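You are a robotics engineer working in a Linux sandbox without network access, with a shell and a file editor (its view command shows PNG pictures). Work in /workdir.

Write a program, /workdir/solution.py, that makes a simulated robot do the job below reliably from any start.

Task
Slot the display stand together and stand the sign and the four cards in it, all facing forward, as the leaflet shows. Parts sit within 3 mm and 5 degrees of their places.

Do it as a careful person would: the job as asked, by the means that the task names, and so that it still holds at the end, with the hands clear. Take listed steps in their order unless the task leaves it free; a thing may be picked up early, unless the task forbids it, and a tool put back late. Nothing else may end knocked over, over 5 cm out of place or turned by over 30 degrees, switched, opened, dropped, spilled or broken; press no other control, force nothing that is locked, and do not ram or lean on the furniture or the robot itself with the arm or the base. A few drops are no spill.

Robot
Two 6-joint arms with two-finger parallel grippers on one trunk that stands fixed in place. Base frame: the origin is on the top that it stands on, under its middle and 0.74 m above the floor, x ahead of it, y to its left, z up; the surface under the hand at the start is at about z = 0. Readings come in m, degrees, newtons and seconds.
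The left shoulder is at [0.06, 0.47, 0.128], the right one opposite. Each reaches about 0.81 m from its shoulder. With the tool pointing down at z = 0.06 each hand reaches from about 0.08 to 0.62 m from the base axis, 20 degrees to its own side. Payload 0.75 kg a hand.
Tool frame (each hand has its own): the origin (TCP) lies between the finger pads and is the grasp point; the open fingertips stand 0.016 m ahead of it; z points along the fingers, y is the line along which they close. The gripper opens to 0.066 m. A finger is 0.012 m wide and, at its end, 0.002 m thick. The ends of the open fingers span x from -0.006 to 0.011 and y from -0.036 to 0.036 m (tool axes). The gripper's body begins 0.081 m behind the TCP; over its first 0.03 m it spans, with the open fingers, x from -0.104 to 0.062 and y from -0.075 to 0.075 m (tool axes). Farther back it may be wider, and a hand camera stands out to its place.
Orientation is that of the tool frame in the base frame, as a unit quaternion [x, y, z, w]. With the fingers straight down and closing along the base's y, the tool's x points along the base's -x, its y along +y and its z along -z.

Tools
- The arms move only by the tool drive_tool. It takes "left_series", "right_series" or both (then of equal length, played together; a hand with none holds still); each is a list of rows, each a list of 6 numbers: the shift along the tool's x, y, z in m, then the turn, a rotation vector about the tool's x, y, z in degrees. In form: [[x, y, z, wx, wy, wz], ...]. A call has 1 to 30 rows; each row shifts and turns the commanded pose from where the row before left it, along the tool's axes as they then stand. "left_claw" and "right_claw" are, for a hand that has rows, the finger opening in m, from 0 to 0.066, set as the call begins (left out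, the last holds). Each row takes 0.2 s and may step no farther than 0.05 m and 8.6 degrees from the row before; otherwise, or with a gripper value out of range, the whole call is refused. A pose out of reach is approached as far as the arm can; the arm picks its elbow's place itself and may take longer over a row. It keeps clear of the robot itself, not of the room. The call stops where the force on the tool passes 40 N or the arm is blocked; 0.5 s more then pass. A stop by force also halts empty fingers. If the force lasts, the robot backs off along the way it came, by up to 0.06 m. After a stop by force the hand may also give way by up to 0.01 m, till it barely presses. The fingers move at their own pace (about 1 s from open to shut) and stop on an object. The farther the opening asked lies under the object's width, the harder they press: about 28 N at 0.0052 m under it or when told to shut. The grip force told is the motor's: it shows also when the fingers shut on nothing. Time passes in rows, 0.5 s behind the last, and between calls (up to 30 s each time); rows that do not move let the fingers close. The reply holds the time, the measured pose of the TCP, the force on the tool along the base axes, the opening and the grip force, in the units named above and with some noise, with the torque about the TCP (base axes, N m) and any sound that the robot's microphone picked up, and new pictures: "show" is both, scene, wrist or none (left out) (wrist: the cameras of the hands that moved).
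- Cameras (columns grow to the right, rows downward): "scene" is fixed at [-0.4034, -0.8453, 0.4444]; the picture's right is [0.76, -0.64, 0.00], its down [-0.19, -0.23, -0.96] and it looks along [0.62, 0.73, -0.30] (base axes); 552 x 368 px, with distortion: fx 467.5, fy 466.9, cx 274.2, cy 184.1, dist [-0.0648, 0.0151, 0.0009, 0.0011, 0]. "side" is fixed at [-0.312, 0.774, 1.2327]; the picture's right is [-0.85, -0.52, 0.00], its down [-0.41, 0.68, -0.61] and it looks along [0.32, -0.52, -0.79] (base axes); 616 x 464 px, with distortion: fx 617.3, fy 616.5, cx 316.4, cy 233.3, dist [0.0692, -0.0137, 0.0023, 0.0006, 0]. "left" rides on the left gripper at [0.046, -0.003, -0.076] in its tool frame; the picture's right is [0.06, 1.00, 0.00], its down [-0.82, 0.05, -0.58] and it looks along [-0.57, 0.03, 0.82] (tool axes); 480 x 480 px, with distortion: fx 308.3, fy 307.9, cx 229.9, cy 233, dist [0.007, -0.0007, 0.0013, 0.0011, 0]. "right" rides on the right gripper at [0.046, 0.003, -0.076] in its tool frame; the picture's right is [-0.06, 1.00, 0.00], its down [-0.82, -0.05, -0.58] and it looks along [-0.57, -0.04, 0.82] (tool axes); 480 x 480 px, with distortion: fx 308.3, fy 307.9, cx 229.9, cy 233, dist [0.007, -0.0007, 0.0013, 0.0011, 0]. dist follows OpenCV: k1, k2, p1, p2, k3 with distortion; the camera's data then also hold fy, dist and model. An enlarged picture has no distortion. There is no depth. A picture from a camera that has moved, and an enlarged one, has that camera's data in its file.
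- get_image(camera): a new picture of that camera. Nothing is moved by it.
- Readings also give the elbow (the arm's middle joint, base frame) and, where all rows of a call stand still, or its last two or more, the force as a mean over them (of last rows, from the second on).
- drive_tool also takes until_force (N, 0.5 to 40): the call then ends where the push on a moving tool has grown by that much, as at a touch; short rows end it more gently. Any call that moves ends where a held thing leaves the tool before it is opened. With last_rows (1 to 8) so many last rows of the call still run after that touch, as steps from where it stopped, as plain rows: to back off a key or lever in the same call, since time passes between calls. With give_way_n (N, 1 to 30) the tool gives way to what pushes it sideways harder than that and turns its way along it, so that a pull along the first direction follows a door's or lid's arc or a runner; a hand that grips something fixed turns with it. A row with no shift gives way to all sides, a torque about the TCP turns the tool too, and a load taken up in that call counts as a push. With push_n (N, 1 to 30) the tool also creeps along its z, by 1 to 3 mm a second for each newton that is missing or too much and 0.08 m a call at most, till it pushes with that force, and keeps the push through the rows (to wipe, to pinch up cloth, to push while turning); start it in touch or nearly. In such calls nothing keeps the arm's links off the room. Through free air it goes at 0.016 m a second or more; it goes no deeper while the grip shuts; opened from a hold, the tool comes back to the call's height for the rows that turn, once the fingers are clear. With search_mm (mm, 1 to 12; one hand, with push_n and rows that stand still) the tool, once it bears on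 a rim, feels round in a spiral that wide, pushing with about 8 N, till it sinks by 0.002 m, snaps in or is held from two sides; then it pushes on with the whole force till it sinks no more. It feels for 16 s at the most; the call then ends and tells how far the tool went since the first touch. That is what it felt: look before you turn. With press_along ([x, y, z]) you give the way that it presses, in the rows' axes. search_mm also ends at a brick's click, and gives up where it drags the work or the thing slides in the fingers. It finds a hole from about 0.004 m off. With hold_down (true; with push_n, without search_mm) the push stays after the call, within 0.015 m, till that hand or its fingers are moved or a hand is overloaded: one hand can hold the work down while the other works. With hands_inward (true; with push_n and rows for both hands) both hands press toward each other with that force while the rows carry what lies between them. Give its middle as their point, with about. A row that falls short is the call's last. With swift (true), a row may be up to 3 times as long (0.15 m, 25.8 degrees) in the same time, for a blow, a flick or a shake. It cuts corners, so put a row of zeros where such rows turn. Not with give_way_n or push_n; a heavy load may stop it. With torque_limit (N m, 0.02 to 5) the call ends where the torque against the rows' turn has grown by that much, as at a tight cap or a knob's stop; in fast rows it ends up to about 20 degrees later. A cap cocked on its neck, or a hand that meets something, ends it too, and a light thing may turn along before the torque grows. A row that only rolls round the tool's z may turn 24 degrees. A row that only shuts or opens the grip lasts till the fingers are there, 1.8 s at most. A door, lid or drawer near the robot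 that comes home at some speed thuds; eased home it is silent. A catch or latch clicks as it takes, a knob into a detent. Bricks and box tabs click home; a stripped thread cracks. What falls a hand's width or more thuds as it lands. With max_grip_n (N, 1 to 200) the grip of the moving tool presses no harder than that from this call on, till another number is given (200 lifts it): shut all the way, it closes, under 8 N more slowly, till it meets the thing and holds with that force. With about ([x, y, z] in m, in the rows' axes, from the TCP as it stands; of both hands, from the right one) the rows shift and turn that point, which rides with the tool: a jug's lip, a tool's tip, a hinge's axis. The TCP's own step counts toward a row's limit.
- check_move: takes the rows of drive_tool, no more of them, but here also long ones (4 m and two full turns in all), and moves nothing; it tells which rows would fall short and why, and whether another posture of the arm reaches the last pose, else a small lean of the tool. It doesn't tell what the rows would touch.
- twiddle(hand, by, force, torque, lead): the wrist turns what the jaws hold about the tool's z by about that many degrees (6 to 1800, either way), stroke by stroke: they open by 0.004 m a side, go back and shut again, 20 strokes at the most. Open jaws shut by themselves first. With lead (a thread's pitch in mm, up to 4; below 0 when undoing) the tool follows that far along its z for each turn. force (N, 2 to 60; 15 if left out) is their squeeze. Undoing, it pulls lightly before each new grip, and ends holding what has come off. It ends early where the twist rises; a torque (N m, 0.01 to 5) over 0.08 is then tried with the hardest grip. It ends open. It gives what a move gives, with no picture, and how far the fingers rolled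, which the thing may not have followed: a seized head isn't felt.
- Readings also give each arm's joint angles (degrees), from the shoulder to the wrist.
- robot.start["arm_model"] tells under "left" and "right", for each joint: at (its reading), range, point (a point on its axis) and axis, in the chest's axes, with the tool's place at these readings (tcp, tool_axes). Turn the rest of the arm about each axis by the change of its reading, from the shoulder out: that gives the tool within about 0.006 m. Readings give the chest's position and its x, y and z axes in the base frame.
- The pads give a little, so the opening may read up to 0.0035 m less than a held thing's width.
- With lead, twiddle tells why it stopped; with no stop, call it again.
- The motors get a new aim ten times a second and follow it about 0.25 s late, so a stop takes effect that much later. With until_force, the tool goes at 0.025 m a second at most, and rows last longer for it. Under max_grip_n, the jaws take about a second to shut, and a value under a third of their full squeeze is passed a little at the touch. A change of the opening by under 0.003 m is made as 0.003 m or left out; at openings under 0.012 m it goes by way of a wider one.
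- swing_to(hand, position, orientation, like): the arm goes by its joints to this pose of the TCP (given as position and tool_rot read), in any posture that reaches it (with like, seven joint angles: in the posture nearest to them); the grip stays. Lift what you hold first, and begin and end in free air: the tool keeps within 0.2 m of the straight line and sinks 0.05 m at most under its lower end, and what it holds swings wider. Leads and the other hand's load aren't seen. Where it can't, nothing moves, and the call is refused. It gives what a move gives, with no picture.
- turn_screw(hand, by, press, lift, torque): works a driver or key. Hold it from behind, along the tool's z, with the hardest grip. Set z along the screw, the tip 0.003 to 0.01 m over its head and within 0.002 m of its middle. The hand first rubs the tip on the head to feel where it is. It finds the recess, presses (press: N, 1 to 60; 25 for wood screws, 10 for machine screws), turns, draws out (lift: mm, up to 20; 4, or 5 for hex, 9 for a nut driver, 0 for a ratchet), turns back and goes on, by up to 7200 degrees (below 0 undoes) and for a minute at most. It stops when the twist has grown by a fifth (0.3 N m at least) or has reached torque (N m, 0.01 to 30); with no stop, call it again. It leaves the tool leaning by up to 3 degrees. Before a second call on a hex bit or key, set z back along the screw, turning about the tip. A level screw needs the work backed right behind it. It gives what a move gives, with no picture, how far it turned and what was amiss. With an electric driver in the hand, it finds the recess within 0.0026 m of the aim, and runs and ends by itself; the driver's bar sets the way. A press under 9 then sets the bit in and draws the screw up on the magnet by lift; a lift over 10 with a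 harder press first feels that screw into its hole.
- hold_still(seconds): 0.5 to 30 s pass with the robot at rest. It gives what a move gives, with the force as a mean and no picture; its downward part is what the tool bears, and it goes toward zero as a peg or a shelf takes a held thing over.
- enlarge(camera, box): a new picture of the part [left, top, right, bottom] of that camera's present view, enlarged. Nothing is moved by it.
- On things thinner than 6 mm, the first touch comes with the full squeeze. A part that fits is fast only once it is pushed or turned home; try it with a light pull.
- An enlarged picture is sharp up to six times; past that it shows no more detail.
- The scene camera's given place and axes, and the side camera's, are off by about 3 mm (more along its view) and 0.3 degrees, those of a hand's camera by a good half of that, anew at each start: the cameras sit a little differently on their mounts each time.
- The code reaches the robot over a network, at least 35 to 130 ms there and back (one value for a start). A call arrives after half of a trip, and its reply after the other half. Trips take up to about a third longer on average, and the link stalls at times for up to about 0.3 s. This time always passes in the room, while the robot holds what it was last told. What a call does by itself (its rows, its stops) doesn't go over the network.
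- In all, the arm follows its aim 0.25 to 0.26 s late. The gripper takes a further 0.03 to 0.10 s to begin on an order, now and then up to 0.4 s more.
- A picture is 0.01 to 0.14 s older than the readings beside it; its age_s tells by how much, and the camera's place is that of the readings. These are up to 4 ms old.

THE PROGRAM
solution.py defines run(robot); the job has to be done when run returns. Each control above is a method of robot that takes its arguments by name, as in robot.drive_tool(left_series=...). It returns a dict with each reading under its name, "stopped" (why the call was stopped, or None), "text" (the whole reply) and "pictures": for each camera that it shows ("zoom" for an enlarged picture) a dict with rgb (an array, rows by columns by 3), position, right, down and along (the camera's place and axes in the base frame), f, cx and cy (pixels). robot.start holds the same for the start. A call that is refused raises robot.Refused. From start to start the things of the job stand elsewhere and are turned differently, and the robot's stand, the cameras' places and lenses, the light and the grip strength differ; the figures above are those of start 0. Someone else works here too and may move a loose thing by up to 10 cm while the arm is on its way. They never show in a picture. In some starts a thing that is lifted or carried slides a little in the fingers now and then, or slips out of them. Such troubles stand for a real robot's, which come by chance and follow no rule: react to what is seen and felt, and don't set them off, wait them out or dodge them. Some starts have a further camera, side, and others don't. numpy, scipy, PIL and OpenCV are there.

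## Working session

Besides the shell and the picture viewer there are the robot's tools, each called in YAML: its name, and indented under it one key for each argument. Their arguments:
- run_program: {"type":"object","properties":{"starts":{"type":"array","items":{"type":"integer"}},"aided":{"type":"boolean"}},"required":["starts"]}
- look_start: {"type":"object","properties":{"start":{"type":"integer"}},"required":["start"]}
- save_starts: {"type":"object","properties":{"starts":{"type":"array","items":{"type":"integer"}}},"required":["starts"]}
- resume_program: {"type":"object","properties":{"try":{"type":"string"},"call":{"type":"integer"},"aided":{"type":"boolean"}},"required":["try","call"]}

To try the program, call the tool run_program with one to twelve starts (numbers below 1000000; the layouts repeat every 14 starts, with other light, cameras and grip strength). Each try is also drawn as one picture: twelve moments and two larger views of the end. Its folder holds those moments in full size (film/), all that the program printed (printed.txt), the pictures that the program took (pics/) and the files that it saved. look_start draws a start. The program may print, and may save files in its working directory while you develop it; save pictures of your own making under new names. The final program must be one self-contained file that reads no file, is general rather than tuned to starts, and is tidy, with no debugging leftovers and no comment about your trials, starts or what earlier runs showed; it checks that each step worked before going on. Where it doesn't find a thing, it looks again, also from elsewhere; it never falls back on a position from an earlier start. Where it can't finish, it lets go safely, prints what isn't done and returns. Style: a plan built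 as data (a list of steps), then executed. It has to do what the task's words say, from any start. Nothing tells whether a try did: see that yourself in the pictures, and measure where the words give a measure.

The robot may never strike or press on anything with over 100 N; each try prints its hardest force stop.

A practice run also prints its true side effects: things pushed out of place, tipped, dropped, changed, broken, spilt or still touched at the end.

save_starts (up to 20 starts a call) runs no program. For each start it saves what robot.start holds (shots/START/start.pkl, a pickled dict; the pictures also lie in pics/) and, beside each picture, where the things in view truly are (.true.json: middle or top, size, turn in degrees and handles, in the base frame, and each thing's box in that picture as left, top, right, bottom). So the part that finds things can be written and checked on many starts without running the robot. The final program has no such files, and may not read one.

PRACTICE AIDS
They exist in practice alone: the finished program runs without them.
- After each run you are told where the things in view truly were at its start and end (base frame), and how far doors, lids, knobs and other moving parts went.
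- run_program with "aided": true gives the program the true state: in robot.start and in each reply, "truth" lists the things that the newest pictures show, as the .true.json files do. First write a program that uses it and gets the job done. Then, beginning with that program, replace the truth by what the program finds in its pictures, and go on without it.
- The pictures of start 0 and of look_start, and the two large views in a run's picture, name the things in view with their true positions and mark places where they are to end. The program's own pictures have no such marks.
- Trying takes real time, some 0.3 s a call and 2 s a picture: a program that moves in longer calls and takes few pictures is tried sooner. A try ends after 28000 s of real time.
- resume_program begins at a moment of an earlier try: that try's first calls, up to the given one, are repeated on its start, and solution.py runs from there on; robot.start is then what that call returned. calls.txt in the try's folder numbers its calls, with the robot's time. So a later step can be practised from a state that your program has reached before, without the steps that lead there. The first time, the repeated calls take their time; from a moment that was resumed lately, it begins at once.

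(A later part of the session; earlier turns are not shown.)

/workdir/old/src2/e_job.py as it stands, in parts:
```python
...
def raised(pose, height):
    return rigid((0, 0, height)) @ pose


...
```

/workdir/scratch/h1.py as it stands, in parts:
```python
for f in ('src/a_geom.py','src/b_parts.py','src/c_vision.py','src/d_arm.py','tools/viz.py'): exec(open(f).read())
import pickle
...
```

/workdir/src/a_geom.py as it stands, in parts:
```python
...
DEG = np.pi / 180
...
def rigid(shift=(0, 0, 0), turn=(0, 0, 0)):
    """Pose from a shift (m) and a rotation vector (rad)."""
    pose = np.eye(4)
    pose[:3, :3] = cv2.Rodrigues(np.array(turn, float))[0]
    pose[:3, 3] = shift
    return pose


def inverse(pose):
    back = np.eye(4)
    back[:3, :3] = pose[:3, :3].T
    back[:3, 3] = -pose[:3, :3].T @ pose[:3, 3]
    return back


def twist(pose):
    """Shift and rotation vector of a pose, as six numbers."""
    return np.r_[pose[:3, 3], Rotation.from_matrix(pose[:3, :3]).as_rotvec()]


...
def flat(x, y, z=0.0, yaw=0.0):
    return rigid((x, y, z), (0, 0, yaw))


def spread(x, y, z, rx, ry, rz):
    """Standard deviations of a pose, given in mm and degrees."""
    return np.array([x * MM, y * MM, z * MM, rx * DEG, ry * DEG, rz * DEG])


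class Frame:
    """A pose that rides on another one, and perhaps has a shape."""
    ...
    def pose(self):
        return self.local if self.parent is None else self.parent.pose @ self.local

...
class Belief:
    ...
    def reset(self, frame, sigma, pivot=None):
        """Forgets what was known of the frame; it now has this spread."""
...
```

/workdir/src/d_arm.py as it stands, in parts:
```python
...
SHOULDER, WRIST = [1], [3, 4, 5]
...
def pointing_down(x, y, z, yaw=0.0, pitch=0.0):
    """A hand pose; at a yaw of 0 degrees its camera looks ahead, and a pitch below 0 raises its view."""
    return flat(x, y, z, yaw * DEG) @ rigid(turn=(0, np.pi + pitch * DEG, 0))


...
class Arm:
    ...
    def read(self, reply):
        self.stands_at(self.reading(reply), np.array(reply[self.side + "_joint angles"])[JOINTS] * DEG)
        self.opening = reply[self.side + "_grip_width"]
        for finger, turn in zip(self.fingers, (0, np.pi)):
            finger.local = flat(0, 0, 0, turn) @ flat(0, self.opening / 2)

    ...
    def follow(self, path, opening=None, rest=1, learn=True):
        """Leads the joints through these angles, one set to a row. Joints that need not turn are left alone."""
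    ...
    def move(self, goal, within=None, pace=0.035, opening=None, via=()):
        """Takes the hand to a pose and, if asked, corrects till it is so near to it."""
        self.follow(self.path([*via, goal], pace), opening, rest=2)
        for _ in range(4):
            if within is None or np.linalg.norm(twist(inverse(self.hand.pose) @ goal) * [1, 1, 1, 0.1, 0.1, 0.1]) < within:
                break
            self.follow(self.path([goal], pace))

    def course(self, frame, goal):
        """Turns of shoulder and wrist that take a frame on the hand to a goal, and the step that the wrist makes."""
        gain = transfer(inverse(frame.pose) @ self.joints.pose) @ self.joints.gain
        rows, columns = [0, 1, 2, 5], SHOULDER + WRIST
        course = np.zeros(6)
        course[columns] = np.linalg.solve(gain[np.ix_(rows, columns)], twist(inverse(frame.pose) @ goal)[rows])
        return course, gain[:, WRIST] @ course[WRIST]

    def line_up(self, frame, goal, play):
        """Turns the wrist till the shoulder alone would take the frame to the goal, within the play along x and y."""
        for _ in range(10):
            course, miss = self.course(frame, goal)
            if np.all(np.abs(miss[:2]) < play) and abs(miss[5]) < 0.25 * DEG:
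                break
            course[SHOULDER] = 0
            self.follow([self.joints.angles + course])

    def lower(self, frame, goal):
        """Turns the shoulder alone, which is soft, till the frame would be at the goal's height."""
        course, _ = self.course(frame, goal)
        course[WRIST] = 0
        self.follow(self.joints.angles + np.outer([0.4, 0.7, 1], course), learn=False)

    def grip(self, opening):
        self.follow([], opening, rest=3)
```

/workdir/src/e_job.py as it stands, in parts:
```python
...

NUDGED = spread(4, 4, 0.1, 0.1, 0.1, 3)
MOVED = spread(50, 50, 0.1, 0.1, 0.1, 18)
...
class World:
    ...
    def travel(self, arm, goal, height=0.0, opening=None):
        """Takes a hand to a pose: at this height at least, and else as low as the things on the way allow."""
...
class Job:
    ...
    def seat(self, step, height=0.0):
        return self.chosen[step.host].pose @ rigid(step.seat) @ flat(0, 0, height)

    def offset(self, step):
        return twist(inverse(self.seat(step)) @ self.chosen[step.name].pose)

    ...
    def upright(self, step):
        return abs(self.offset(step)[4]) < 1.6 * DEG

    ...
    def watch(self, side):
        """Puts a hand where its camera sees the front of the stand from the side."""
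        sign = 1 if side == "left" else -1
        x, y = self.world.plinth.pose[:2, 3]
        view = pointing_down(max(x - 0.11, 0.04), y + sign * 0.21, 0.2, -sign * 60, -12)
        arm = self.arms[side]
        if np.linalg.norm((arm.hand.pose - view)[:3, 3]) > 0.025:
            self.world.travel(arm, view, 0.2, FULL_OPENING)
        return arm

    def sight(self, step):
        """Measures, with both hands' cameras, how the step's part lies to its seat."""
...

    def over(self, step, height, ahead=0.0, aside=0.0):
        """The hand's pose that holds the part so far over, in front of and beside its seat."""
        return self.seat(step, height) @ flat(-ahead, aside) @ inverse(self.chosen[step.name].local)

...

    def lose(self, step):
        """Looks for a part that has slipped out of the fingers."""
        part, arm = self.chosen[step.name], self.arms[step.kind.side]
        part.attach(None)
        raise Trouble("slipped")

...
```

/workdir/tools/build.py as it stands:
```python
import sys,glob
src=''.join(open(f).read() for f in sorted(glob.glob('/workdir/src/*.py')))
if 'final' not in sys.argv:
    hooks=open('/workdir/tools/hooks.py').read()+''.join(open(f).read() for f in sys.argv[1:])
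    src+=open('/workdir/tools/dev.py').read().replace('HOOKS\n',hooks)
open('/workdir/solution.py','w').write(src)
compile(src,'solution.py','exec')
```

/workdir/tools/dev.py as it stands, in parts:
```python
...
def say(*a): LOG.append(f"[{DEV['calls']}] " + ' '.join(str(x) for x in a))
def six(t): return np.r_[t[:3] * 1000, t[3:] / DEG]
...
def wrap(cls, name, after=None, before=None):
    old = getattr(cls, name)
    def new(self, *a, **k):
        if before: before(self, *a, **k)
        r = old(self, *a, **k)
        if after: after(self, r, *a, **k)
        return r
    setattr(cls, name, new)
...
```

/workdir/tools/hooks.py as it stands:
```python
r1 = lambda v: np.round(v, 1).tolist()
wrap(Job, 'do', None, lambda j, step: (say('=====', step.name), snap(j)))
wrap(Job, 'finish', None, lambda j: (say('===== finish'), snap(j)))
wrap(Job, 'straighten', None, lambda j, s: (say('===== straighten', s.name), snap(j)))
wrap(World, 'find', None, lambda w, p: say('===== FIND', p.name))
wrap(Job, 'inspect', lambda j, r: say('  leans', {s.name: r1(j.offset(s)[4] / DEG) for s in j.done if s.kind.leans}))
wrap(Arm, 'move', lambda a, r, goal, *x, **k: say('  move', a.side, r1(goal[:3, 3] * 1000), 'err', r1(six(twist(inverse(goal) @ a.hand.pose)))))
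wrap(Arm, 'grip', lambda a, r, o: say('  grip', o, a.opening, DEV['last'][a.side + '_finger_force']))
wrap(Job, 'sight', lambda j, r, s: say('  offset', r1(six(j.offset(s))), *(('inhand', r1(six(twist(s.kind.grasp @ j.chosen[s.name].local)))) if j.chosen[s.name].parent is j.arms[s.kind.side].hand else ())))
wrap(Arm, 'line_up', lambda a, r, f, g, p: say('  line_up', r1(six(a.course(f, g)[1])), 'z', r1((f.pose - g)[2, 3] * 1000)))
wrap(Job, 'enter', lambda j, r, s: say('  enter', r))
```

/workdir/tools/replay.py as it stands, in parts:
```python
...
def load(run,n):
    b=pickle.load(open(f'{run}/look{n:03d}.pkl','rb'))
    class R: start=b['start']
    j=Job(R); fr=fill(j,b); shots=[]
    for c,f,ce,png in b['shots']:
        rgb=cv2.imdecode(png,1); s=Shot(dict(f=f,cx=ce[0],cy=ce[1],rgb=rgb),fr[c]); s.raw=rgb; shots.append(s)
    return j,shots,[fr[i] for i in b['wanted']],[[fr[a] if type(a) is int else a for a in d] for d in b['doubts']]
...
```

View /tmp/m.jpg

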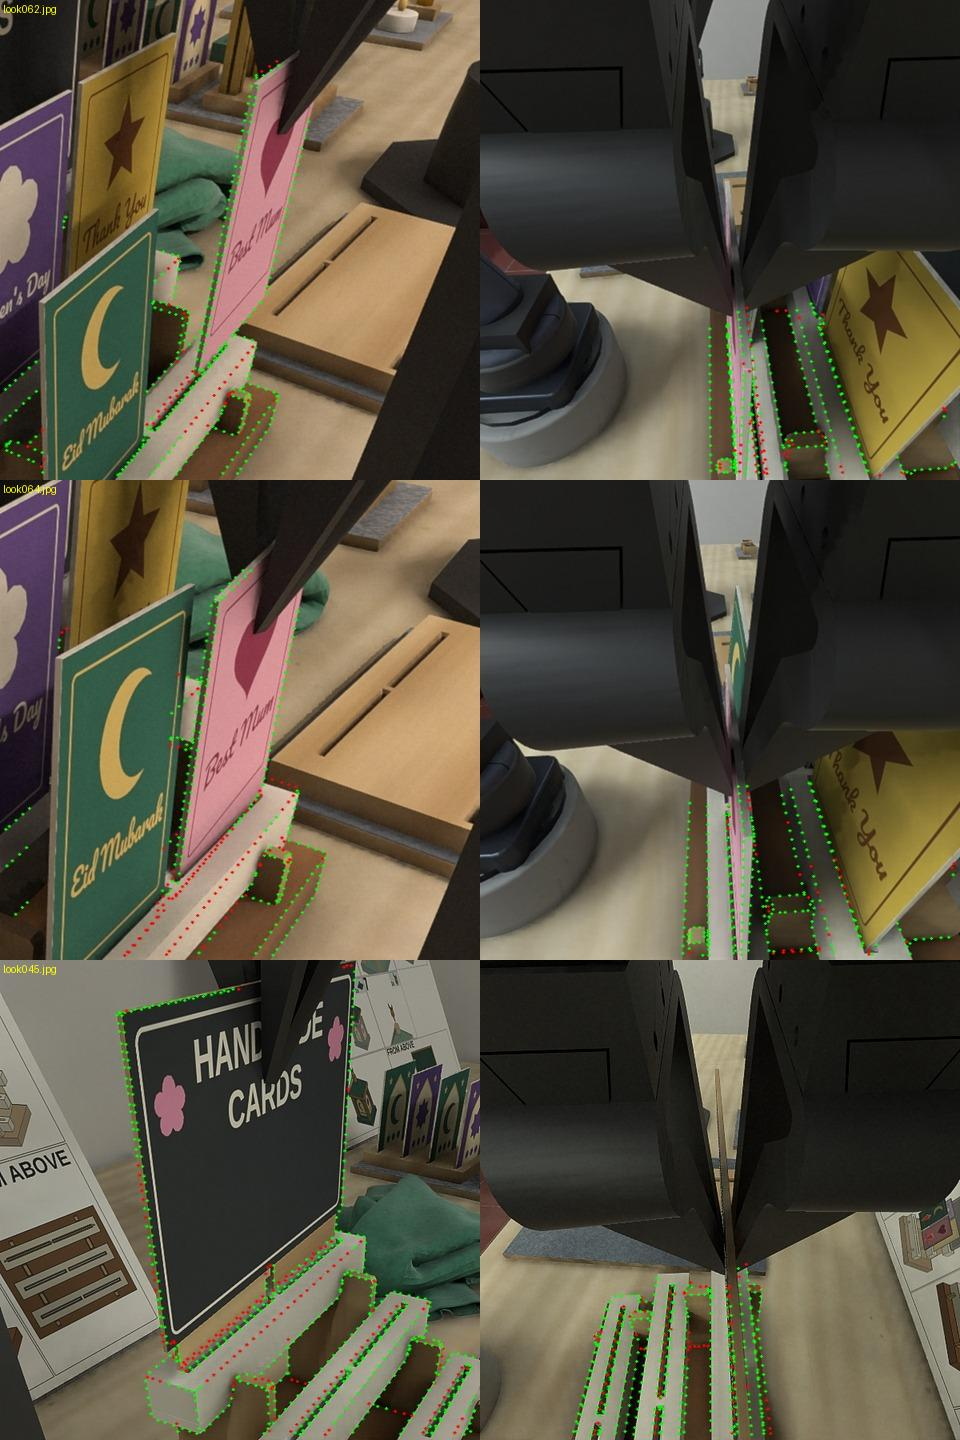

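```bash
cd /workdir && for s in 19 24; do sed -n '/===== sign/,/===== purple/p' runs/015_start$s/log.txt | tail -12 | grep -v look | cut -c1-150; sed -n '/===== straighten/,$p' runs/015_start$s/log.txt | head -14 | grep -v look| cut -c1-150; done; for d in runs/015_start*; do echo $d $(sed -n '/===== sign/,$p' $d/log.txt | grep -B1 "enter True" | grep -o "inhand.*" | tr -d '[],' | awk '{printf "%s/%s  ", $2, $6}'); done
```

```text
[247]   line_up [-0.0, -0.2, -0.0, -0.0, -0.0, 0.2] z 0.2
[251]   offset [0.4, 0.5, 0.4, 0.6, -0.4, 0.1] inhand [-0.4, -2.5, 0.8, -0.3, -0.2, 0.3]
[251]   enter True
[252]   grip 0.0045 0.0053 0.1
[255]   line_up [0.4, 0.2, 0.0, 0.1, -0.1, 0.1] z -0.4
[256]   grip 0.0045 0.0053 0.0
[257]   grip 0.018 0.0182 0.1
[258]   move right [217.9, -7.4, 258.5] err [-0.5, 0.3, -0.0, -0.1, -0.2, 0.5]
[260]   offset [0.8, 0.4, -0.4, 0.3, -5.1, 0.3]
[260] ===== purple card
[417] ===== straighten sign
[418]   move right [218.1, -7.7, 255.5] err [0.6, -1.2, 0.4, 0.3, 0.3, 0.3]
[420]   offset [0.5, 0.6, -0.2, 0.3, -4.9, 0.1]
[425]   move right [218.3, -7.9, 243.5] err [1.6, 0.1, 1.6, -0.0, 0.3, 0.3]
[426]   move right [218.5, -7.9, 208.5] err [-1.2, 0.8, -2.9, -0.2, -0.0, -0.1]
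[427]   grip 0.0045 0.0035 0.0
[427]   line_up [0.3, -0.7, -0.2, -0.2, -0.1, -0.0] z -0.0
[428]   grip 0.0045 0.0035 0.1
[429]   grip 0.018 0.0175 0.0
[430]   move right [218.1, -7.4, 265.7] err [-0.7, 0.4, 2.3, -0.3, -0.1, -0.1]
[432]   offset [0.5, 0.8, -0.2, 0.3, -4.4, 0.3]
[434]   move right [65.6, -220.3, 200.0] err [-0.4, -0.8, 3.4, 0.5, 0.5, -0.4]
[213]   line_up [0.2, -0.4, -0.1, -0.1, -0.0, -0.1] z 3.3
[217]   offset [-0.6, 0.9, 0.3, -0.0, -0.0, 0.2] inhand [-0.8, 3.5, 3.5, -0.8, -0.2, 0.3]
[217]   enter True
[218]   grip 0.0045 0.0053 0.1
[218]   line_up [-0.3, 3.7, 0.9, 1.1, 0.1, 0.1] z 0.0
[219]   grip 0.0045 0.0053 0.1
[220]   grip 0.018 0.0183 0.0
[221]   move right [209.8, -5.2, 255.1] err [0.4, -0.8, -2.0, 0.4, -0.3, 0.3]
[223]   offset [0.6, -0.6, -0.5, 0.1, -3.3, 0.2]
[223] ===== purple card
[359] ===== straighten sign
[360]   move right [207.7, -1.9, 255.3] err [-0.0, 0.4, 1.4, -0.0, -0.0, -0.1]
[362]   offset [0.3, -0.5, -0.4, 0.1, 1.9, 0.1]
[367]   move right [208.0, -1.7, 243.3] err [-0.3, 1.1, -1.1, 0.1, -0.1, -0.2]
[368]   move right [208.2, -1.7, 208.3] err [-0.2, 0.8, -1.3, -0.1, 0.1, 0.0]
[369]   grip 0.0045 0.0034 0.1
[370]   line_up [0.4, -0.1, -0.0, -0.0, -0.1, 0.0] z -0.7
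[371]   grip 0.0045 0.0034 0.3
[372]   grip 0.018 0.0184 0.1
[373]   move right [207.8, -1.8, 263.4] err [0.3, -0.6, 0.6, 0.1, -0.1, 0.1]
[375]   offset [0.4, -0.3, -0.4, 0.2, -5.0, -0.0]
[377]   move right [54.3, -213.9, 200.0] err [1.7, 0.5, 2.7, 0.4, 0.5, 0.1]
runs/015_start18 -0.0/0.6 0.1/-0.2 -0.3/0.1 -0.1/0.1
runs/015_start19 -0.4/-0.2 -0.1/-0.2 -0.5/0.2 -0.4/0.1 -0.5/0.3
runs/015_start20 0.2/-0.1 -0.1/0.1 -0.3/0.3 0.1/-0.0 -0.1/0.0
runs/015_start21 -0.8/-0.1 -0.7/0.1 -0.7/0.2 -1.1/0.5 -0.7/0.4
runs/015_start22 0.1/-0.3 -0.3/0.1 -0.1/0.1 0.3/-0.2 0.5/-0.3
runs/015_start23 0.3/-0.1 0.7/-0.2 0.3/0.1 -0.3/0.5
runs/015_start24 -0.8/-0.2 0.8/-0.1 -0.3/-0.3 0.3/0.3 0.1/0.4
runs/015_start25 0.4/-0.1 0.0/0.1 -0.1/0.2 0.3/-0.1 0.1/0.2
runs/015_start26 0.2/0.1 -0.1/0.1 -0.1/0.1 -0.4/0.3 -0.3/0.3
runs/015_start27
```

```bash
cd /workdir && cat > scratch/s1.py <<'E'
import glob,re,sys,numpy as np,collections
np.set_printoptions(precision=1,suppress=True,linewidth=200)
S=collections.defaultdict(list)
for f in sorted(glob.glob(f'/workdir/runs/{sys.argv[1]}_start*/log.txt')):
    L=open(f).read().split('\n'); name=None
    for i,l in enumerate(L):
        if '=====' in l: name=l.split('===== ')[1].split()[-1]
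        if 'line_up' in l and 'move' in L[i-1] and 'look' in L[i+1]:
            c=lambda s:int(s[1:s.index(']')])
            err=eval(L[i-1].split('err ')[1]); z=float(l.split(' z ')[1]); k=i+3
            if 'line_up' not in L[k]: continue
            z2=float(L[k].split(' z ')[1]); off=eval(L[k-1].split('offset ')[1].split(' inhand')[0])
            S[name].append([c(L[i-2])-c(L[i-3]),err[2],z,c(l)-c(L[i-1]),off[0],off[1],z2,c(L[k])-c(L[k-1])])
for k,v in S.items():
    v=np.array(v); print(k,len(v),'\n mean',v.mean(0),'\n sd  ',v.std(0),'\n min ',v.min(0),'\n max ',v.max(0))
E
python3 scratch/s1.py 015; cat > scratch/m2.py <<'E'
import pickle,glob,numpy as np
np.set_printoptions(precision=2, suppress=True, linewidth=220, floatmode='fixed', sign=' ')
D=np.pi/180
# joints whose aim stayed: how far did they move, against the lag before the move
for side in('left','right'):
  R=[[] for _ in range(6)]
  for f in glob.glob('runs/015_start*/moves.pkl'):
    for c,s,a0,aim0,b0,path,aim1,a1,learn,fo in pickle.load(open(f,'rb')):
        if s!=side or len(path)!=1: continue
        for j in range(3):
            if aim0[j]==aim1[j]: R[j].append(((aim0[j]-a0[j])/D,(a1[j]-a0[j])/D))
  for j in range(3):
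    r=np.array(R[j]); q=np.quantile(r[:,0],np.linspace(0,1,9)); print(side,j,len(r))
    print('   ',' | '.join('%.2f: %.2f±%.2f'%(r[m,0].mean(),r[m,1].mean(),r[m,1].std()) for a,b in zip(q,q[1:]) for m in [(r[:,0]>=a)&(r[:,0]<=b)]))
E
python3 scratch/m2.py
```

```text
cheek 29 
 mean [ 2.6 -0.6  2.3  2.7  0.2 -0.5  1.4  1.6] 
 sd   [1.5 2.5 3.5 2.7 0.5 0.6 3.8 1.8] 
 min  [ 1.  -5.7 -4.8  0.  -0.7 -2.1 -4.8  0. ] 
 max  [5.  4.5 9.5 9.  1.3 0.3 9.4 7. ]
ledge 29 
 mean [ 2.5 -0.1  0.4  4.2 -0.1 -0.2 -0.5  3.4] 
 sd   [1.4 1.3 1.6 2.7 0.5 0.3 1.8 3.2] 
 min  [ 1.  -3.  -2.   0.  -1.  -0.9 -3.8  0. ] 
 max  [ 5.   2.5  3.8 10.   0.6  0.6  3.6 10. ]
sign 18 
 mean [ 2.4 -0.7  3.3  4.8  0.3  0.7  3.7  4.5] 
 sd   [1.2 2.1 3.2 3.7 0.8 2.3 4.3 3.3] 
 min  [ 1.  -5.4 -2.7  0.  -1.2 -3.  -4.3  0. ] 
 max  [ 5.   5.3  8.3 10.   2.1  6.8 11.2 10. ]
card 44 
 mean [ 2.7  0.1  1.4  3.4  0.2 -0.3  0.   4. ] 
 sd   [1.4 1.3 2.  3.  0.6 1.3 2.1 2.7] 
 min  [ 1.  -4.4 -2.7  0.  -1.4 -3.6 -4.6  0. ] 
 max  [ 5.   2.6  7.1 10.   1.9  2.6  8.6 10. ]
left 0 371
    -0.29: -0.05±0.05 | -0.21: -0.02±0.03 | -0.16: -0.01±0.04 | -0.12: -0.00±0.04 | -0.10: -0.01±0.03 | -0.06: -0.01±0.05 | 0.01: 0.00±0.06 | 0.12: 0.01±0.04
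left 1 364
    -1.96: -0.04±0.09 | -0.60: 0.01±0.04 | -0.49: 0.03±0.07 | -0.42: 0.04±0.06 | -0.30: 0.03±0.07 | -0.18: 0.05±0.08 | -0.05: 0.04±0.09 | 0.19: 0.08±0.09
left 2 363
    -0.76: -0.01±0.13 | -0.46: -0.02±0.14 | -0.35: 0.01±0.08 | -0.20: 0.03±0.14 | -0.09: 0.04±0.12 | -0.00: 0.06±0.13 | 0.17: 0.11±0.22 | 0.47: 0.13±0.19
right 0 618
    -0.29: -0.06±0.07 | -0.21: -0.03±0.05 | -0.17: -0.02±0.04 | -0.14: -0.01±0.06 | -0.10: 0.00±0.04 | -0.06: -0.01±0.05 | -0.01: 0.02±0.04 | 0.11: 0.02±0.06
right 1 603
    -2.31: -0.07±0.10 | -2.01: -0.02±0.07 | -0.94: -0.01±0.08 | -0.36: 0.02±0.07 | -0.27: 0.02±0.07 | -0.19: 0.05±0.07 | -0.08: 0.04±0.07 | 0.09: 0.11±0.12
right 2 607
    -0.47: -0.10±0.16 | -0.28: 0.00±0.13 | -0.18: -0.04±0.11 | -0.11: 0.04±0.11 | -0.03: 0.02±0.11 | 0.07: 0.05±0.11 | 0.19: 0.06±0.12 | 0.43: 0.20±0.22
```

```bash
cd /workdir && python3 - <<'E'
p='src/d_arm.py'; s=open(p).read()
s=s.replace("        for _ in range(10):\n            course, miss","        for _ in range(6):\n            course, miss")
s=s.replace('''        course[WRIST] = 0
        self.follow(self.joints.angles + np.outer([0.4, 0.7, 1], course), learn=False)''','''        course[WRIST] = 0
        self.follow(self.joints.angles + np.outer([0.4, 0.7, 1], np.maximum(course, 0)), learn=False)''')
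open(p,'w').write(s)

p='src/e_job.py'; s=open(p).read()
s=s.replace('''        sign = 1 if side == "left" else -1
        x, y = self.world.plinth.pose[:2, 3]
        view = pointing_down(max(x - 0.11, 0.04), y + sign * 0.21, 0.2, -sign * 60, -12)
''','''        x, y = self.world.plinth.pose[:2, 3]
        view = (pointing_down(max(x - 0.19, -0.03), y + 0.19, 0.2, -44, -20) if side == "left"
                else pointing_down(max(x - 0.11, 0.04), y - 0.21, 0.2, 60, -12))
''')
a=s.index("    def over(self"); b=s.index("    def lose(self")
s=s[:a]+'''    def lead(self, step, height):
        """The part's pose on its way in. A card leads with its inner corner, which cannot tip the ledge."""
        outward = np.sign(step.seat[1]) if step.kind.leans else 0
        return self.seat(step, height) @ rigid((0, -0.0006 * outward, 0), (2 * DEG * outward, 0, 0))

    def over(self, step, height, ahead=0.0, aside=0.0):
        """The hand's pose that holds the part so far over, in front of and beside its seat."""
        return self.lead(step, height) @ flat(-ahead, aside) @ inverse(self.chosen[step.name].local)

    def carry(self, step):
        kind, arm = step.kind, self.arms[step.kind.side]
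        self.watch("left" if arm.side == "right" else "right")
        self.world.travel(arm, self.over(step, kind.clear + 0.023, 0.012, 0.006 if arm.side == "left" else -0.006))
        self.sight(step)

    def enter(self, step):
        """Leads the part's foot into its fit and tells whether it went in."""
        kind, arm = step.kind, self.arms[step.kind.side]
        foot = Frame(self.chosen[step.name], flat(0, 0, kind.foot))
        mouth = kind.foot + kind.entry
        arm.move(self.over(step, kind.clear + 0.011, 0.001), 0.002)
        arm.move(self.over(step, kind.entry + 0.006), pace=0.004)
        self.sight(step)
        for press in (0.003, 0.004, 0.005, 0.006, 0.007, 0.008):
            arm.line_up(foot, self.lead(step, mouth), kind.play)
            arm.lower(foot, self.lead(step, mouth - press))
            if self.offset(step)[2] < kind.entry - 0.003:
                arm.follow(arm.path([self.over(step, -0.002)], 0.003), learn=False)
                break
        self.sight(step)
        return self.offset(step)[2] < 0.55 * kind.entry

    def settle(self, step):
        """The part is no longer held: it lies about on its seat."""
        part = self.chosen[step.name]
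        part.parent, part.local = self.chosen[step.host], rigid(step.seat)
        self.belief.reset(part, spread(0.5, 0.8, 1.5, 0.7, 2.5 if step.kind.leans else 1, 0.4))

    def steady(self, step):
        """With the fingers just round a plate's top, brings the plate upright."""
        arm, height = self.arms[step.kind.side], step.kind.grasp[2, 3]
        arm.grip(SNUG)
        top = Frame(arm.hand, inverse(step.kind.grasp) @ flat(0, 0, height))
        for _ in range(4):
            self.settle(step)
            self.sight(step)
            lean = self.offset(step)[4]
            if abs(lean) < 0.35 * DEG:
                break
            arm.line_up(top, top.pose @ flat(-lean * (height - 0.012), 0), (0.0003, 0.003))

    def leave(self, step):
        kind, arm = step.kind, self.arms[step.kind.side]
        if kind.leans:
            arm.grip(LOOSE)
            self.steady(step)
        arm.grip(kind.release)
        self.settle(step)
        arm.move(raised(arm.hand.pose, kind.top + 0.04 - kind.grasp[2, 3]), pace=0.012)
        self.sight(step)

'''+s[b:]
s=s.replace('''NUDGED =''','''LOOSE, SNUG = 0.0065, 0.003

NUDGED =''')
open(p,'w').write(s)
p='tools/hooks.py'; s=open(p).read()
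s+="wrap(Arm, 'lower', lambda a, r, f, g: say('  lower', r1(six(twist(inverse(g) @ f.pose))), 'goal z', r1(g[2, 3] * 1000)))\n"
open(p,'w').write(s)
E
python3 tools/build.py
cat > tools/brief.sh <<'E'
#!/bin/bash
for d in /workdir/runs/$1_start*; do echo "## $(basename $d)"; grep -h "===== \|STOPPED\|SOUND\|FAIL\|enter False\|leans\|NOTE" $d/log.txt | sed 's/===== //; s/ card//g; s/z2=.*//; s/; the commanded.*//' | tr -d "'" | cut -c1-100 | awk '{printf "%s|", $0} END {print ""}' | sed 's/  */ /g; s/\[[0-9]*\] enter False/F/g; s/sign: //g; s/purple: //g; s/yellow: //g; s/green: //g; s/pink: //g; s/ cheek//g; s/ ledge//g'; done
E
```

```text
(no output)
```

run_program:
  starts: [19,23,27,28,29,30]

```text
start 19: the program ran to its end; ended at 584 s after 431 calls; force stops 0; side effects: none; picture: runs/016_start19/film.png
truly, at the start (base frame, m): oak plinth middle [0.174, -0.01, 0.01], turned -87.0 degrees; stepped cheek middle [0.212, 0.268, 0.054], turned -97.0 degrees; stepped cheek middle [0.204, 0.198, 0.054], turned -97.0 degrees; slotted ledge middle [-0.002, 0.262, 0.019], turned -96.0 degrees; slotted ledge middle [0.053, 0.251, 0.019], turned -99.0 degrees; slotted ledge middle [0.108, 0.241, 0.019], turned -95.0 degrees; green stall card middle [0.061, -0.31, 0.061], turned -93.0 degrees; pink stall card middle [-0.003, -0.2, 0.061], turned -93.0 degrees; purple stall card middle [-0.009, -0.306, 0.061], turned -93.0 degrees; yellow stall card middle [0.067, -0.204, 0.061], turned -93.0 degrees; stall sign middle [0.138, -0.261, 0.069], turned -93.0 degrees; lantern post middle [0.305, -0.517, 0.065], turned -90.0 degrees; purple lantern panel middle [0.356, -0.545, 0.057], turned -90.0 degrees; green lantern panel middle [0.39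, -0.545, 0.057], turned -90.0 degrees; lantern post middle [0.25, -0.517, 0.065], turned -90.0 degrees; lantern post middle [0.305, -0.573, 0.065], turned -90.0 degrees
truly, at the end (base frame, m): oak plinth middle [0.173, -0.007, 0.01], turned -87.0 degrees; stepped cheek middle [0.17, 0.053, 0.054], turned -87.0 degrees; stepped cheek middle [0.176, -0.066, 0.054], turned -87.0 degrees; slotted ledge middle [0.217, -0.004, 0.098], turned -87.0 degrees; slotted ledge middle [0.173, -0.007, 0.068], turned -87.0 degrees; slotted ledge middle [0.129, -0.008, 0.038], turned -87.0 degrees; green stall card middle [0.127, 0.032, 0.09], turned -87.0 degrees; pink stall card middle [0.131, -0.049, 0.09], turned -87.0 degrees; purple stall card middle [0.171, 0.035, 0.12], turned -87.0 degrees; yellow stall card middle [0.175, -0.048, 0.12], turned -87.0 degrees; stall sign middle [0.217, -0.003, 0.158], turned -87.0 degrees; crescent type block middle [0.249, 0.429, 0.02], turned -86.0 degrees; letter a type block middle [0.313, 0.429, 0.02], turned -93.0 degrees; green t-shirt middle [0.304, -0.292, 0.023], its own corners (two of the hem, then the upper outer ends) [[0.215, -0.312, 0.002], [0.285, -0.371, 0.015], [0.359, -0.38, 0.011], [0.269, -0.191, 0.001]], the middle of its top edge [0.411, -0.325, 0.014], 24% lying open; lantern post middle [0.25, -0.517, 0.065], turned -90.0 degrees; letter a type block middle [0.249, 0.495, 0.02], turned 82.0 degrees

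start 23: the program ran to its end; ended at 647 s after 529 calls; force stops 0; side effects: none; picture: runs/016_start23/film.png
truly, at the start (base frame, m): oak plinth middle [0.185, -0.006, 0.01], turned -90.0 degrees; stepped cheek middle [0.195, 0.28, 0.054], turned -85.0 degrees; stepped cheek middle [0.201, 0.21, 0.054], turned -85.0 degrees; slotted ledge middle [-0.014, 0.231, 0.019], turned -84.0 degrees; slotted ledge middle [0.042, 0.232, 0.019], turned -87.0 degrees; slotted ledge middle [0.099, 0.232, 0.019], turned -84.0 degrees; green stall card middle [0.062, -0.303, 0.061], turned -94.0 degrees; pink stall card middle [0.0, -0.192, 0.061], turned -94.0 degrees; purple stall card middle [-0.008, -0.298, 0.061], turned -94.0 degrees; yellow stall card middle [0.07, -0.198, 0.061], turned -94.0 degrees; stall sign middle [0.139, -0.256, 0.069], turned -94.0 degrees; letter i type block middle [0.377, 0.495, 0.02], turned -98.0 degrees; letter b type block middle [0.377, 0.429, 0.02], turned -96.0 degrees; brass wedge middle [0.441, 0.495, 0.018], turned -95.0 degrees; letter m type block middle [0.313, 0.495, 0.02], turned -87.0 degrees; type board middle [0.345, 0.462, 0.004], turned -90.0 degrees
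truly, at the end (base frame, m): oak plinth middle [0.186, -0.006, 0.01], turned -90.0 degrees; stepped cheek middle [0.186, 0.054, 0.054], turned -90.0 degrees; stepped cheek middle [0.186, -0.066, 0.054], turned -90.0 degrees; slotted ledge middle [0.23, -0.006, 0.098], turned -90.0 degrees; slotted ledge middle [0.186, -0.006, 0.068], turned -90.0 degrees; slotted ledge middle [0.142, -0.006, 0.038], turned -90.0 degrees; green stall card middle [0.142, 0.035, 0.09], turned -89.0 degrees; pink stall card middle [0.143, -0.047, 0.09], turned -90.0 degrees; purple stall card middle [0.186, 0.035, 0.12], turned -90.0 degrees; yellow stall card middle [0.186, -0.047, 0.12], turned -90.0 degrees; stall sign middle [0.225, -0.005, 0.158], turned -90.0 degrees; crescent type block middle [0.249, 0.429, 0.02], turned -86.0 degrees; green t-shirt middle [0.304, -0.292, 0.023], its own corners (two of the hem, then the upper outer ends) [[0.215, -0.312, 0.002], [0.285, -0.371, 0.015], [0.359, -0.38, 0.011], [0.269, -0.191, 0.001]], the middle of its top edge [0.411, -0.325, 0.014], 24% lying open; letter a type block middle [0.313, 0.429, 0.02], turned -93.0 degrees; lantern post middle [0.25, -0.517, 0.065], turned -90.0 degrees; lantern post middle [0.305, -0.517, 0.065], turned -90.0 degrees

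start 27: the program ran to its end; ended at 629 s after 476 calls; force stops 0; side effects: none; picture: runs/016_start27/film.png
truly, at the start (base frame, m): oak plinth middle [0.197, 0.001, 0.01], turned -83.0 degrees; stepped cheek middle [0.198, 0.288, 0.054], turned -90.0 degrees; stepped cheek middle [0.198, 0.218, 0.054], turned -90.0 degrees; slotted ledge middle [-0.014, 0.259, 0.019], turned -89.0 degrees; slotted ledge middle [0.042, 0.254, 0.019], turned -92.0 degrees; slotted ledge middle [0.098, 0.25, 0.019], turned -89.0 degrees; green stall card middle [0.088, -0.299, 0.061], turned -88.0 degrees; pink stall card middle [0.015, -0.195, 0.061], turned -88.0 degrees; purple stall card middle [0.018, -0.301, 0.061], turned -88.0 degrees; yellow stall card middle [0.085, -0.193, 0.061], turned -88.0 degrees; stall sign middle [0.16, -0.244, 0.069], turned -88.0 degrees; letter i type block middle [0.377, 0.495, 0.02], turned -98.0 degrees; letter b type block middle [0.377, 0.429, 0.02], turned -96.0 degrees; brass wedge middle [0.441, 0.495, 0.018], turned -95.0 degrees; green t-shirt middle [0.304, -0.292, 0.023], its own corners (two of the hem, then the upper outer ends) [[0.215, -0.312, 0.002], [0.285, -0.371, 0.015], [0.359, -0.38, 0.011], [0.269, -0.191, 0.001]], the middle of its top edge [0.411, -0.325, 0.014], 24% lying open; letter m type block middle [0.313, 0.495, 0.02], turned -87.0 degrees
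truly, at the end (base frame, m): oak plinth middle [0.197, 0.002, 0.01], turned -83.0 degrees; stepped cheek middle [0.19, 0.062, 0.054], turned -83.0 degrees; stepped cheek middle [0.205, -0.057, 0.054], turned -83.0 degrees; slotted ledge middle [0.241, 0.008, 0.098], turned -83.0 degrees; slotted ledge middle [0.198, 0.003, 0.068], turned -83.0 degrees; slotted ledge middle [0.154, -0.003, 0.038], turned -83.0 degrees; green stall card middle [0.15, 0.039, 0.09], turned -83.0 degrees; pink stall card middle [0.159, -0.043, 0.09], turned -83.0 degrees; purple stall card middle [0.193, 0.044, 0.12], turned -83.0 degrees; yellow stall card middle [0.203, -0.038, 0.12], turned -83.0 degrees; stall sign middle [0.241, 0.007, 0.158], turned -83.0 degrees; crescent type block middle [0.249, 0.429, 0.02], turned -86.0 degrees; letter a type block middle [0.313, 0.429, 0.02], turned -93.0 degrees; green t-shirt middle [0.304, -0.292, 0.023], its own corners (two of the hem, then the upper outer ends) [[0.215, -0.312, 0.002], [0.285, -0.371, 0.015], [0.359, -0.38, 0.011], [0.269, -0.191, 0.001]], the middle of its top edge [0.411, -0.325, 0.014], 24% lying open; lantern post middle [0.25, -0.517, 0.065], turned -90.0 degrees; letter a type block middle [0.249, 0.495, 0.02], turned 82.0 degrees

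start 28: the program ran to its end; ended at 563 s after 455 calls; force stops 0; side effects: none; picture: runs/016_start28/film.png
truly, at the start (base frame, m): oak plinth middle [0.183, -0.014, 0.01], turned -104.0 degrees; stepped cheek middle [0.191, 0.271, 0.054], turned -87.0 degrees; stepped cheek middle [0.195, 0.201, 0.054], turned -87.0 degrees; slotted ledge middle [-0.019, 0.23, 0.019], turned -86.0 degrees; slotted ledge middle [0.037, 0.228, 0.019], turned -89.0 degrees; slotted ledge middle [0.093, 0.227, 0.019], turned -86.0 degrees; green stall card middle [0.077, -0.311, 0.061], turned -96.0 degrees; pink stall card middle [0.019, -0.198, 0.061], turned -96.0 degrees; purple stall card middle [0.008, -0.304, 0.061], turned -96.0 degrees; yellow stall card middle [0.089, -0.206, 0.061], turned -96.0 degrees; stall sign middle [0.156, -0.267, 0.069], turned -96.0 degrees; lantern post middle [0.305, -0.517, 0.065], turned -90.0 degrees; lantern post middle [0.25, -0.517, 0.065], turned -90.0 degrees; lantern post middle [0.305, -0.573, 0.065], turned -90.0 degrees; purple lantern panel middle [0.356, -0.545, 0.057], turned -90.0 degrees; letter i type block middle [0.377, 0.495, 0.02], turned -98.0 degrees
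truly, at the end (base frame, m): oak plinth middle [0.183, -0.014, 0.01], turned -104.0 degrees; stepped cheek middle [0.197, 0.045, 0.054], turned -104.0 degrees; stepped cheek middle [0.168, -0.072, 0.054], turned -104.0 degrees; slotted ledge middle [0.225, -0.024, 0.098], turned -104.0 degrees; slotted ledge middle [0.183, -0.013, 0.068], turned -104.0 degrees; slotted ledge middle [0.14, -0.002, 0.038], turned -104.0 degrees; green stall card middle [0.149, 0.038, 0.09], turned -104.0 degrees; pink stall card middle [0.13, -0.042, 0.09], turned -104.0 degrees; purple stall card middle [0.193, 0.027, 0.12], turned -104.0 degrees; yellow stall card middle [0.173, -0.053, 0.12], turned -104.0 degrees; stall sign middle [0.227, -0.024, 0.158], turned -104.0 degrees; crescent type block middle [0.249, 0.429, 0.02], turned -86.0 degrees; letter a type block middle [0.313, 0.429, 0.02], turned -93.0 degrees; lantern post middle [0.25, -0.517, 0.065], turned -90.0 degrees; green t-shirt middle [0.304, -0.292, 0.023], its own corners (two of the hem, then the upper outer ends) [[0.215, -0.312, 0.002], [0.285, -0.371, 0.015], [0.359, -0.38, 0.011], [0.269, -0.191, 0.001]], the middle of its top edge [0.411, -0.325, 0.014], 24% lying open; lantern post middle [0.305, -0.517, 0.065], turned -90.0 degrees

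start 29: the program ran to its end; ended at 708 s after 555 calls; force stops 0; side effects: none; picture: runs/016_start29/film.png
truly, at the start (base frame, m): oak plinth middle [0.156, -0.006, 0.01], turned -93.0 degrees; stepped cheek middle [0.212, 0.275, 0.054], turned -88.0 degrees; stepped cheek middle [0.214, 0.205, 0.054], turned -88.0 degrees; slotted ledge middle [0.001, 0.236, 0.019], turned -87.0 degrees; slotted ledge middle [0.057, 0.234, 0.019], turned -90.0 degrees; slotted ledge middle [0.113, 0.232, 0.019], turned -86.0 degrees; green stall card middle [0.072, -0.296, 0.061], turned -97.0 degrees; pink stall card middle [0.015, -0.183, 0.061], turned -97.0 degrees; purple stall card middle [0.002, -0.288, 0.061], turned -97.0 degrees; yellow stall card middle [0.084, -0.191, 0.061], turned -97.0 degrees; stall sign middle [0.151, -0.252, 0.069], turned -97.0 degrees; letter i type block middle [0.377, 0.495, 0.02], turned -98.0 degrees; letter b type block middle [0.377, 0.429, 0.02], turned -96.0 degrees; lantern post middle [0.305, -0.517, 0.065], turned -90.0 degrees; brass wedge middle [0.441, 0.495, 0.018], turned -95.0 degrees; letter m type block middle [0.313, 0.495, 0.02], turned -87.0 degrees
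truly, at the end (base frame, m): oak plinth middle [0.156, -0.004, 0.01], turned -92.0 degrees; stepped cheek middle [0.158, 0.056, 0.054], turned -92.0 degrees; stepped cheek middle [0.153, -0.064, 0.054], turned -92.0 degrees; slotted ledge middle [0.199, -0.006, 0.098], turned -92.0 degrees; slotted ledge middle [0.155, -0.004, 0.068], turned -92.0 degrees; slotted ledge middle [0.111, -0.003, 0.038], turned -92.0 degrees; green stall card middle [0.113, 0.038, 0.09], turned -92.0 degrees; pink stall card middle [0.11, -0.044, 0.09], turned -93.0 degrees; purple stall card middle [0.157, 0.036, 0.12], turned -92.0 degrees; yellow stall card middle [0.154, -0.045, 0.12], turned -92.0 degrees; stall sign middle [0.204, -0.005, 0.158], turned -92.0 degrees; crescent type block middle [0.249, 0.429, 0.02], turned -86.0 degrees; green t-shirt middle [0.304, -0.292, 0.023], its own corners (two of the hem, then the upper outer ends) [[0.215, -0.312, 0.002], [0.285, -0.371, 0.015], [0.359, -0.38, 0.011], [0.269, -0.191, 0.001]], the middle of its top edge [0.411, -0.325, 0.014], 24% lying open; lantern post middle [0.25, -0.517, 0.065], turned -90.0 degrees; letter a type block middle [0.313, 0.429, 0.02], turned -93.0 degrees; lantern post middle [0.305, -0.517, 0.065], turned -90.0 degrees

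start 30: the program ran to its end; ended at 578 s after 451 calls; force stops 0; side effects: none; picture: runs/016_start30/film.png
truly, at the start (base frame, m): oak plinth middle [0.14, 0.015, 0.01], turned -96.0 degrees; stepped cheek middle [0.211, 0.293, 0.054], turned -86.0 degrees; stepped cheek middle [0.216, 0.223, 0.054], turned -86.0 degrees; slotted ledge middle [0.002, 0.248, 0.019], turned -85.0 degrees; slotted ledge middle [0.058, 0.247, 0.019], turned -88.0 degrees; slotted ledge middle [0.114, 0.247, 0.019], turned -84.0 degrees; green stall card middle [0.07, -0.305, 0.061], turned -92.0 degrees; pink stall card middle [0.004, -0.197, 0.061], turned -92.0 degrees; purple stall card middle [0.0, -0.303, 0.061], turned -92.0 degrees; yellow stall card middle [0.074, -0.199, 0.061], turned -92.0 degrees; stall sign middle [0.146, -0.255, 0.069], turned -92.0 degrees; green t-shirt middle [0.304, -0.292, 0.023], its own corners (two of the hem, then the upper outer ends) [[0.215, -0.312, 0.002], [0.285, -0.371, 0.015], [0.359, -0.38, 0.011], [0.269, -0.191, 0.001]], the middle of its top edge [0.411, -0.325, 0.014], 24% lying open; lantern post middle [0.25, -0.517, 0.065], turned -90.0 degrees; lantern post middle [0.305, -0.517, 0.065], turned -90.0 degrees; purple lantern panel middle [0.356, -0.545, 0.057], turned -90.0 degrees; lantern post middle [0.25, -0.573, 0.065], turned -90.0 degrees
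truly, at the end (base frame, m): oak plinth middle [0.14, 0.015, 0.01], turned -96.0 degrees; stepped cheek middle [0.146, 0.074, 0.054], turned -96.0 degrees; stepped cheek middle [0.134, -0.045, 0.054], turned -96.0 degrees; slotted ledge middle [0.184, 0.01, 0.098], turned -96.0 degrees; slotted ledge middle [0.141, 0.015, 0.068], turned -96.0 degrees; slotted ledge middle [0.096, 0.019, 0.038], turned -96.0 degrees; green stall card middle [0.101, 0.061, 0.09], turned -96.0 degrees; pink stall card middle [0.093, -0.021, 0.09], turned -95.0 degrees; purple stall card middle [0.145, 0.055, 0.12], turned -95.0 degrees; yellow stall card middle [0.137, -0.026, 0.12], turned -96.0 degrees; stall sign middle [0.185, 0.011, 0.158], turned -96.0 degrees; crescent type block middle [0.249, 0.429, 0.02], turned -86.0 degrees; letter a type block middle [0.313, 0.429, 0.02], turned -93.0 degrees; green t-shirt middle [0.304, -0.292, 0.023], its own corners (two of the hem, then the upper outer ends) [[0.215, -0.312, 0.002], [0.285, -0.371, 0.015], [0.359, -0.38, 0.011], [0.269, -0.191, 0.001]], the middle of its top edge [0.411, -0.325, 0.014], 24% lying open; lantern post middle [0.25, -0.517, 0.065], turned -90.0 degrees; lantern post middle [0.305, -0.517, 0.065], turned -90.0 degrees
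```

```bash
cd /workdir && tools/brief.sh 016
```

```text
## 016_start19
[14] right|[46] left|[73] front|[100] middle|[127] top|[148] sign|[192] purple|[221] yellow|[256] green|[289] pink|[337] finish|[340] leans {5.0, -0.3, 0.3, -0.2, -1.8}|[340] straighten sign|[357] straighten pink|[382] leans {5.3, -0.2, 0.3, -0.3, 3.0}|[382] straighten sign|[413] straighten pink|[429] leans {0.2, -0.1, 0.3, -0.3, -0.1}|
## 016_start23
[14] right|[45] left|[71] front|[101] middle|[128] top|[162] sign|[200] purple|F|[258] yellow|[296] green|[347] pink|[381] finish|[384] leans {5.2, 0.4, 0.5, -0.1, -0.2}|[384] straighten sign|[409] leans {4.2, 0.4, 0.4, -0.1, -0.3}|[409] straighten sign|[450] leans {3.3, 0.6, 0.3, -0.2, -0.4}|[450] straighten sign|[482] leans {5.0, 0.6, 0.3, -0.2, -0.5}|[482] straighten sign|[510] leans {5.1, 0.5, 0.2, -0.2, -0.6}|[510] straighten sign|
## 016_start27
[14] right|[36] left|[67] front|[96] middle|[118] top|[150] sign|F|F|[228] purple|[266] yellow|[293] green|F|[365] pink|[411] finish|[414] leans {2.0, 0.1, 0.4, 1.0, 3.8}|[414] straighten sign|[434] straighten pink|[455] leans {5.1, 0.0, 0.3, 1.2, -0.5}|[455] straighten sign|[474] leans {0.1, -0.1, 0.6, 1.2, -0.3}|
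## 016_start28
[14] right|[45] left|[76] front|[107] middle|[131] top|[159] sign|[203] purple|[245] yellow|[277] green|[320] pink|[356] finish|[359] leans {4.4, 0.2, 0.4, 2.7, 0.4}|[359] straighten sign|[387] straighten green|[425] leans {-5.2, 0.2, 0.2, -1.0, 0.1}|[425] straighten sign|[453] leans {1.5, 0.3, 0.4, -1.0, 0.2}|
## 016_start29
[14] right|[47] left|[78] front|[102] look21 FAIL 1.1s |[106] middle|[141] top|[162] sign|[203] purple|[261] yellow|[299] green|[351] pink|[384] finish|[387] leans {5.4, -4.3, 0.4, 0.1, 0.1}|[387] straighten sign|[410] straighten purple|[435] leans {5.4, 0.3, 0.5, 0.2, 0.2}|[435] straighten sign|[461] leans {5.4, 0.3, 0.4, 0.1, 0.1}|[461] straighten sign|[497] leans {5.4, 0.3, 0.4, 0.1, -0.0}|[497] straighten sign|[513] leans {5.5, 0.4, 0.4, 0.1, -0.1}|[513] straighten sign|
## 016_start30
[14] right|[41] left|[65] front|[89] middle|[119] top|[151] sign|[192] purple|[236] yellow|[266] green|[305] pink|[336] finish|[339] leans {3.1, 1.5, 0.2, -3.1, -0.2}|[339] straighten sign|[370] straighten green|[405] leans {-3.4, 0.9, 0.2, 0.1, -0.2}|[405] straighten sign|[433] leans {-5.3, 0.9, 0.3, -0.0, -0.1}|[433] straighten sign|[449] leans {0.7, 0.6, 0.2, -0.2, -0.1}|
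```

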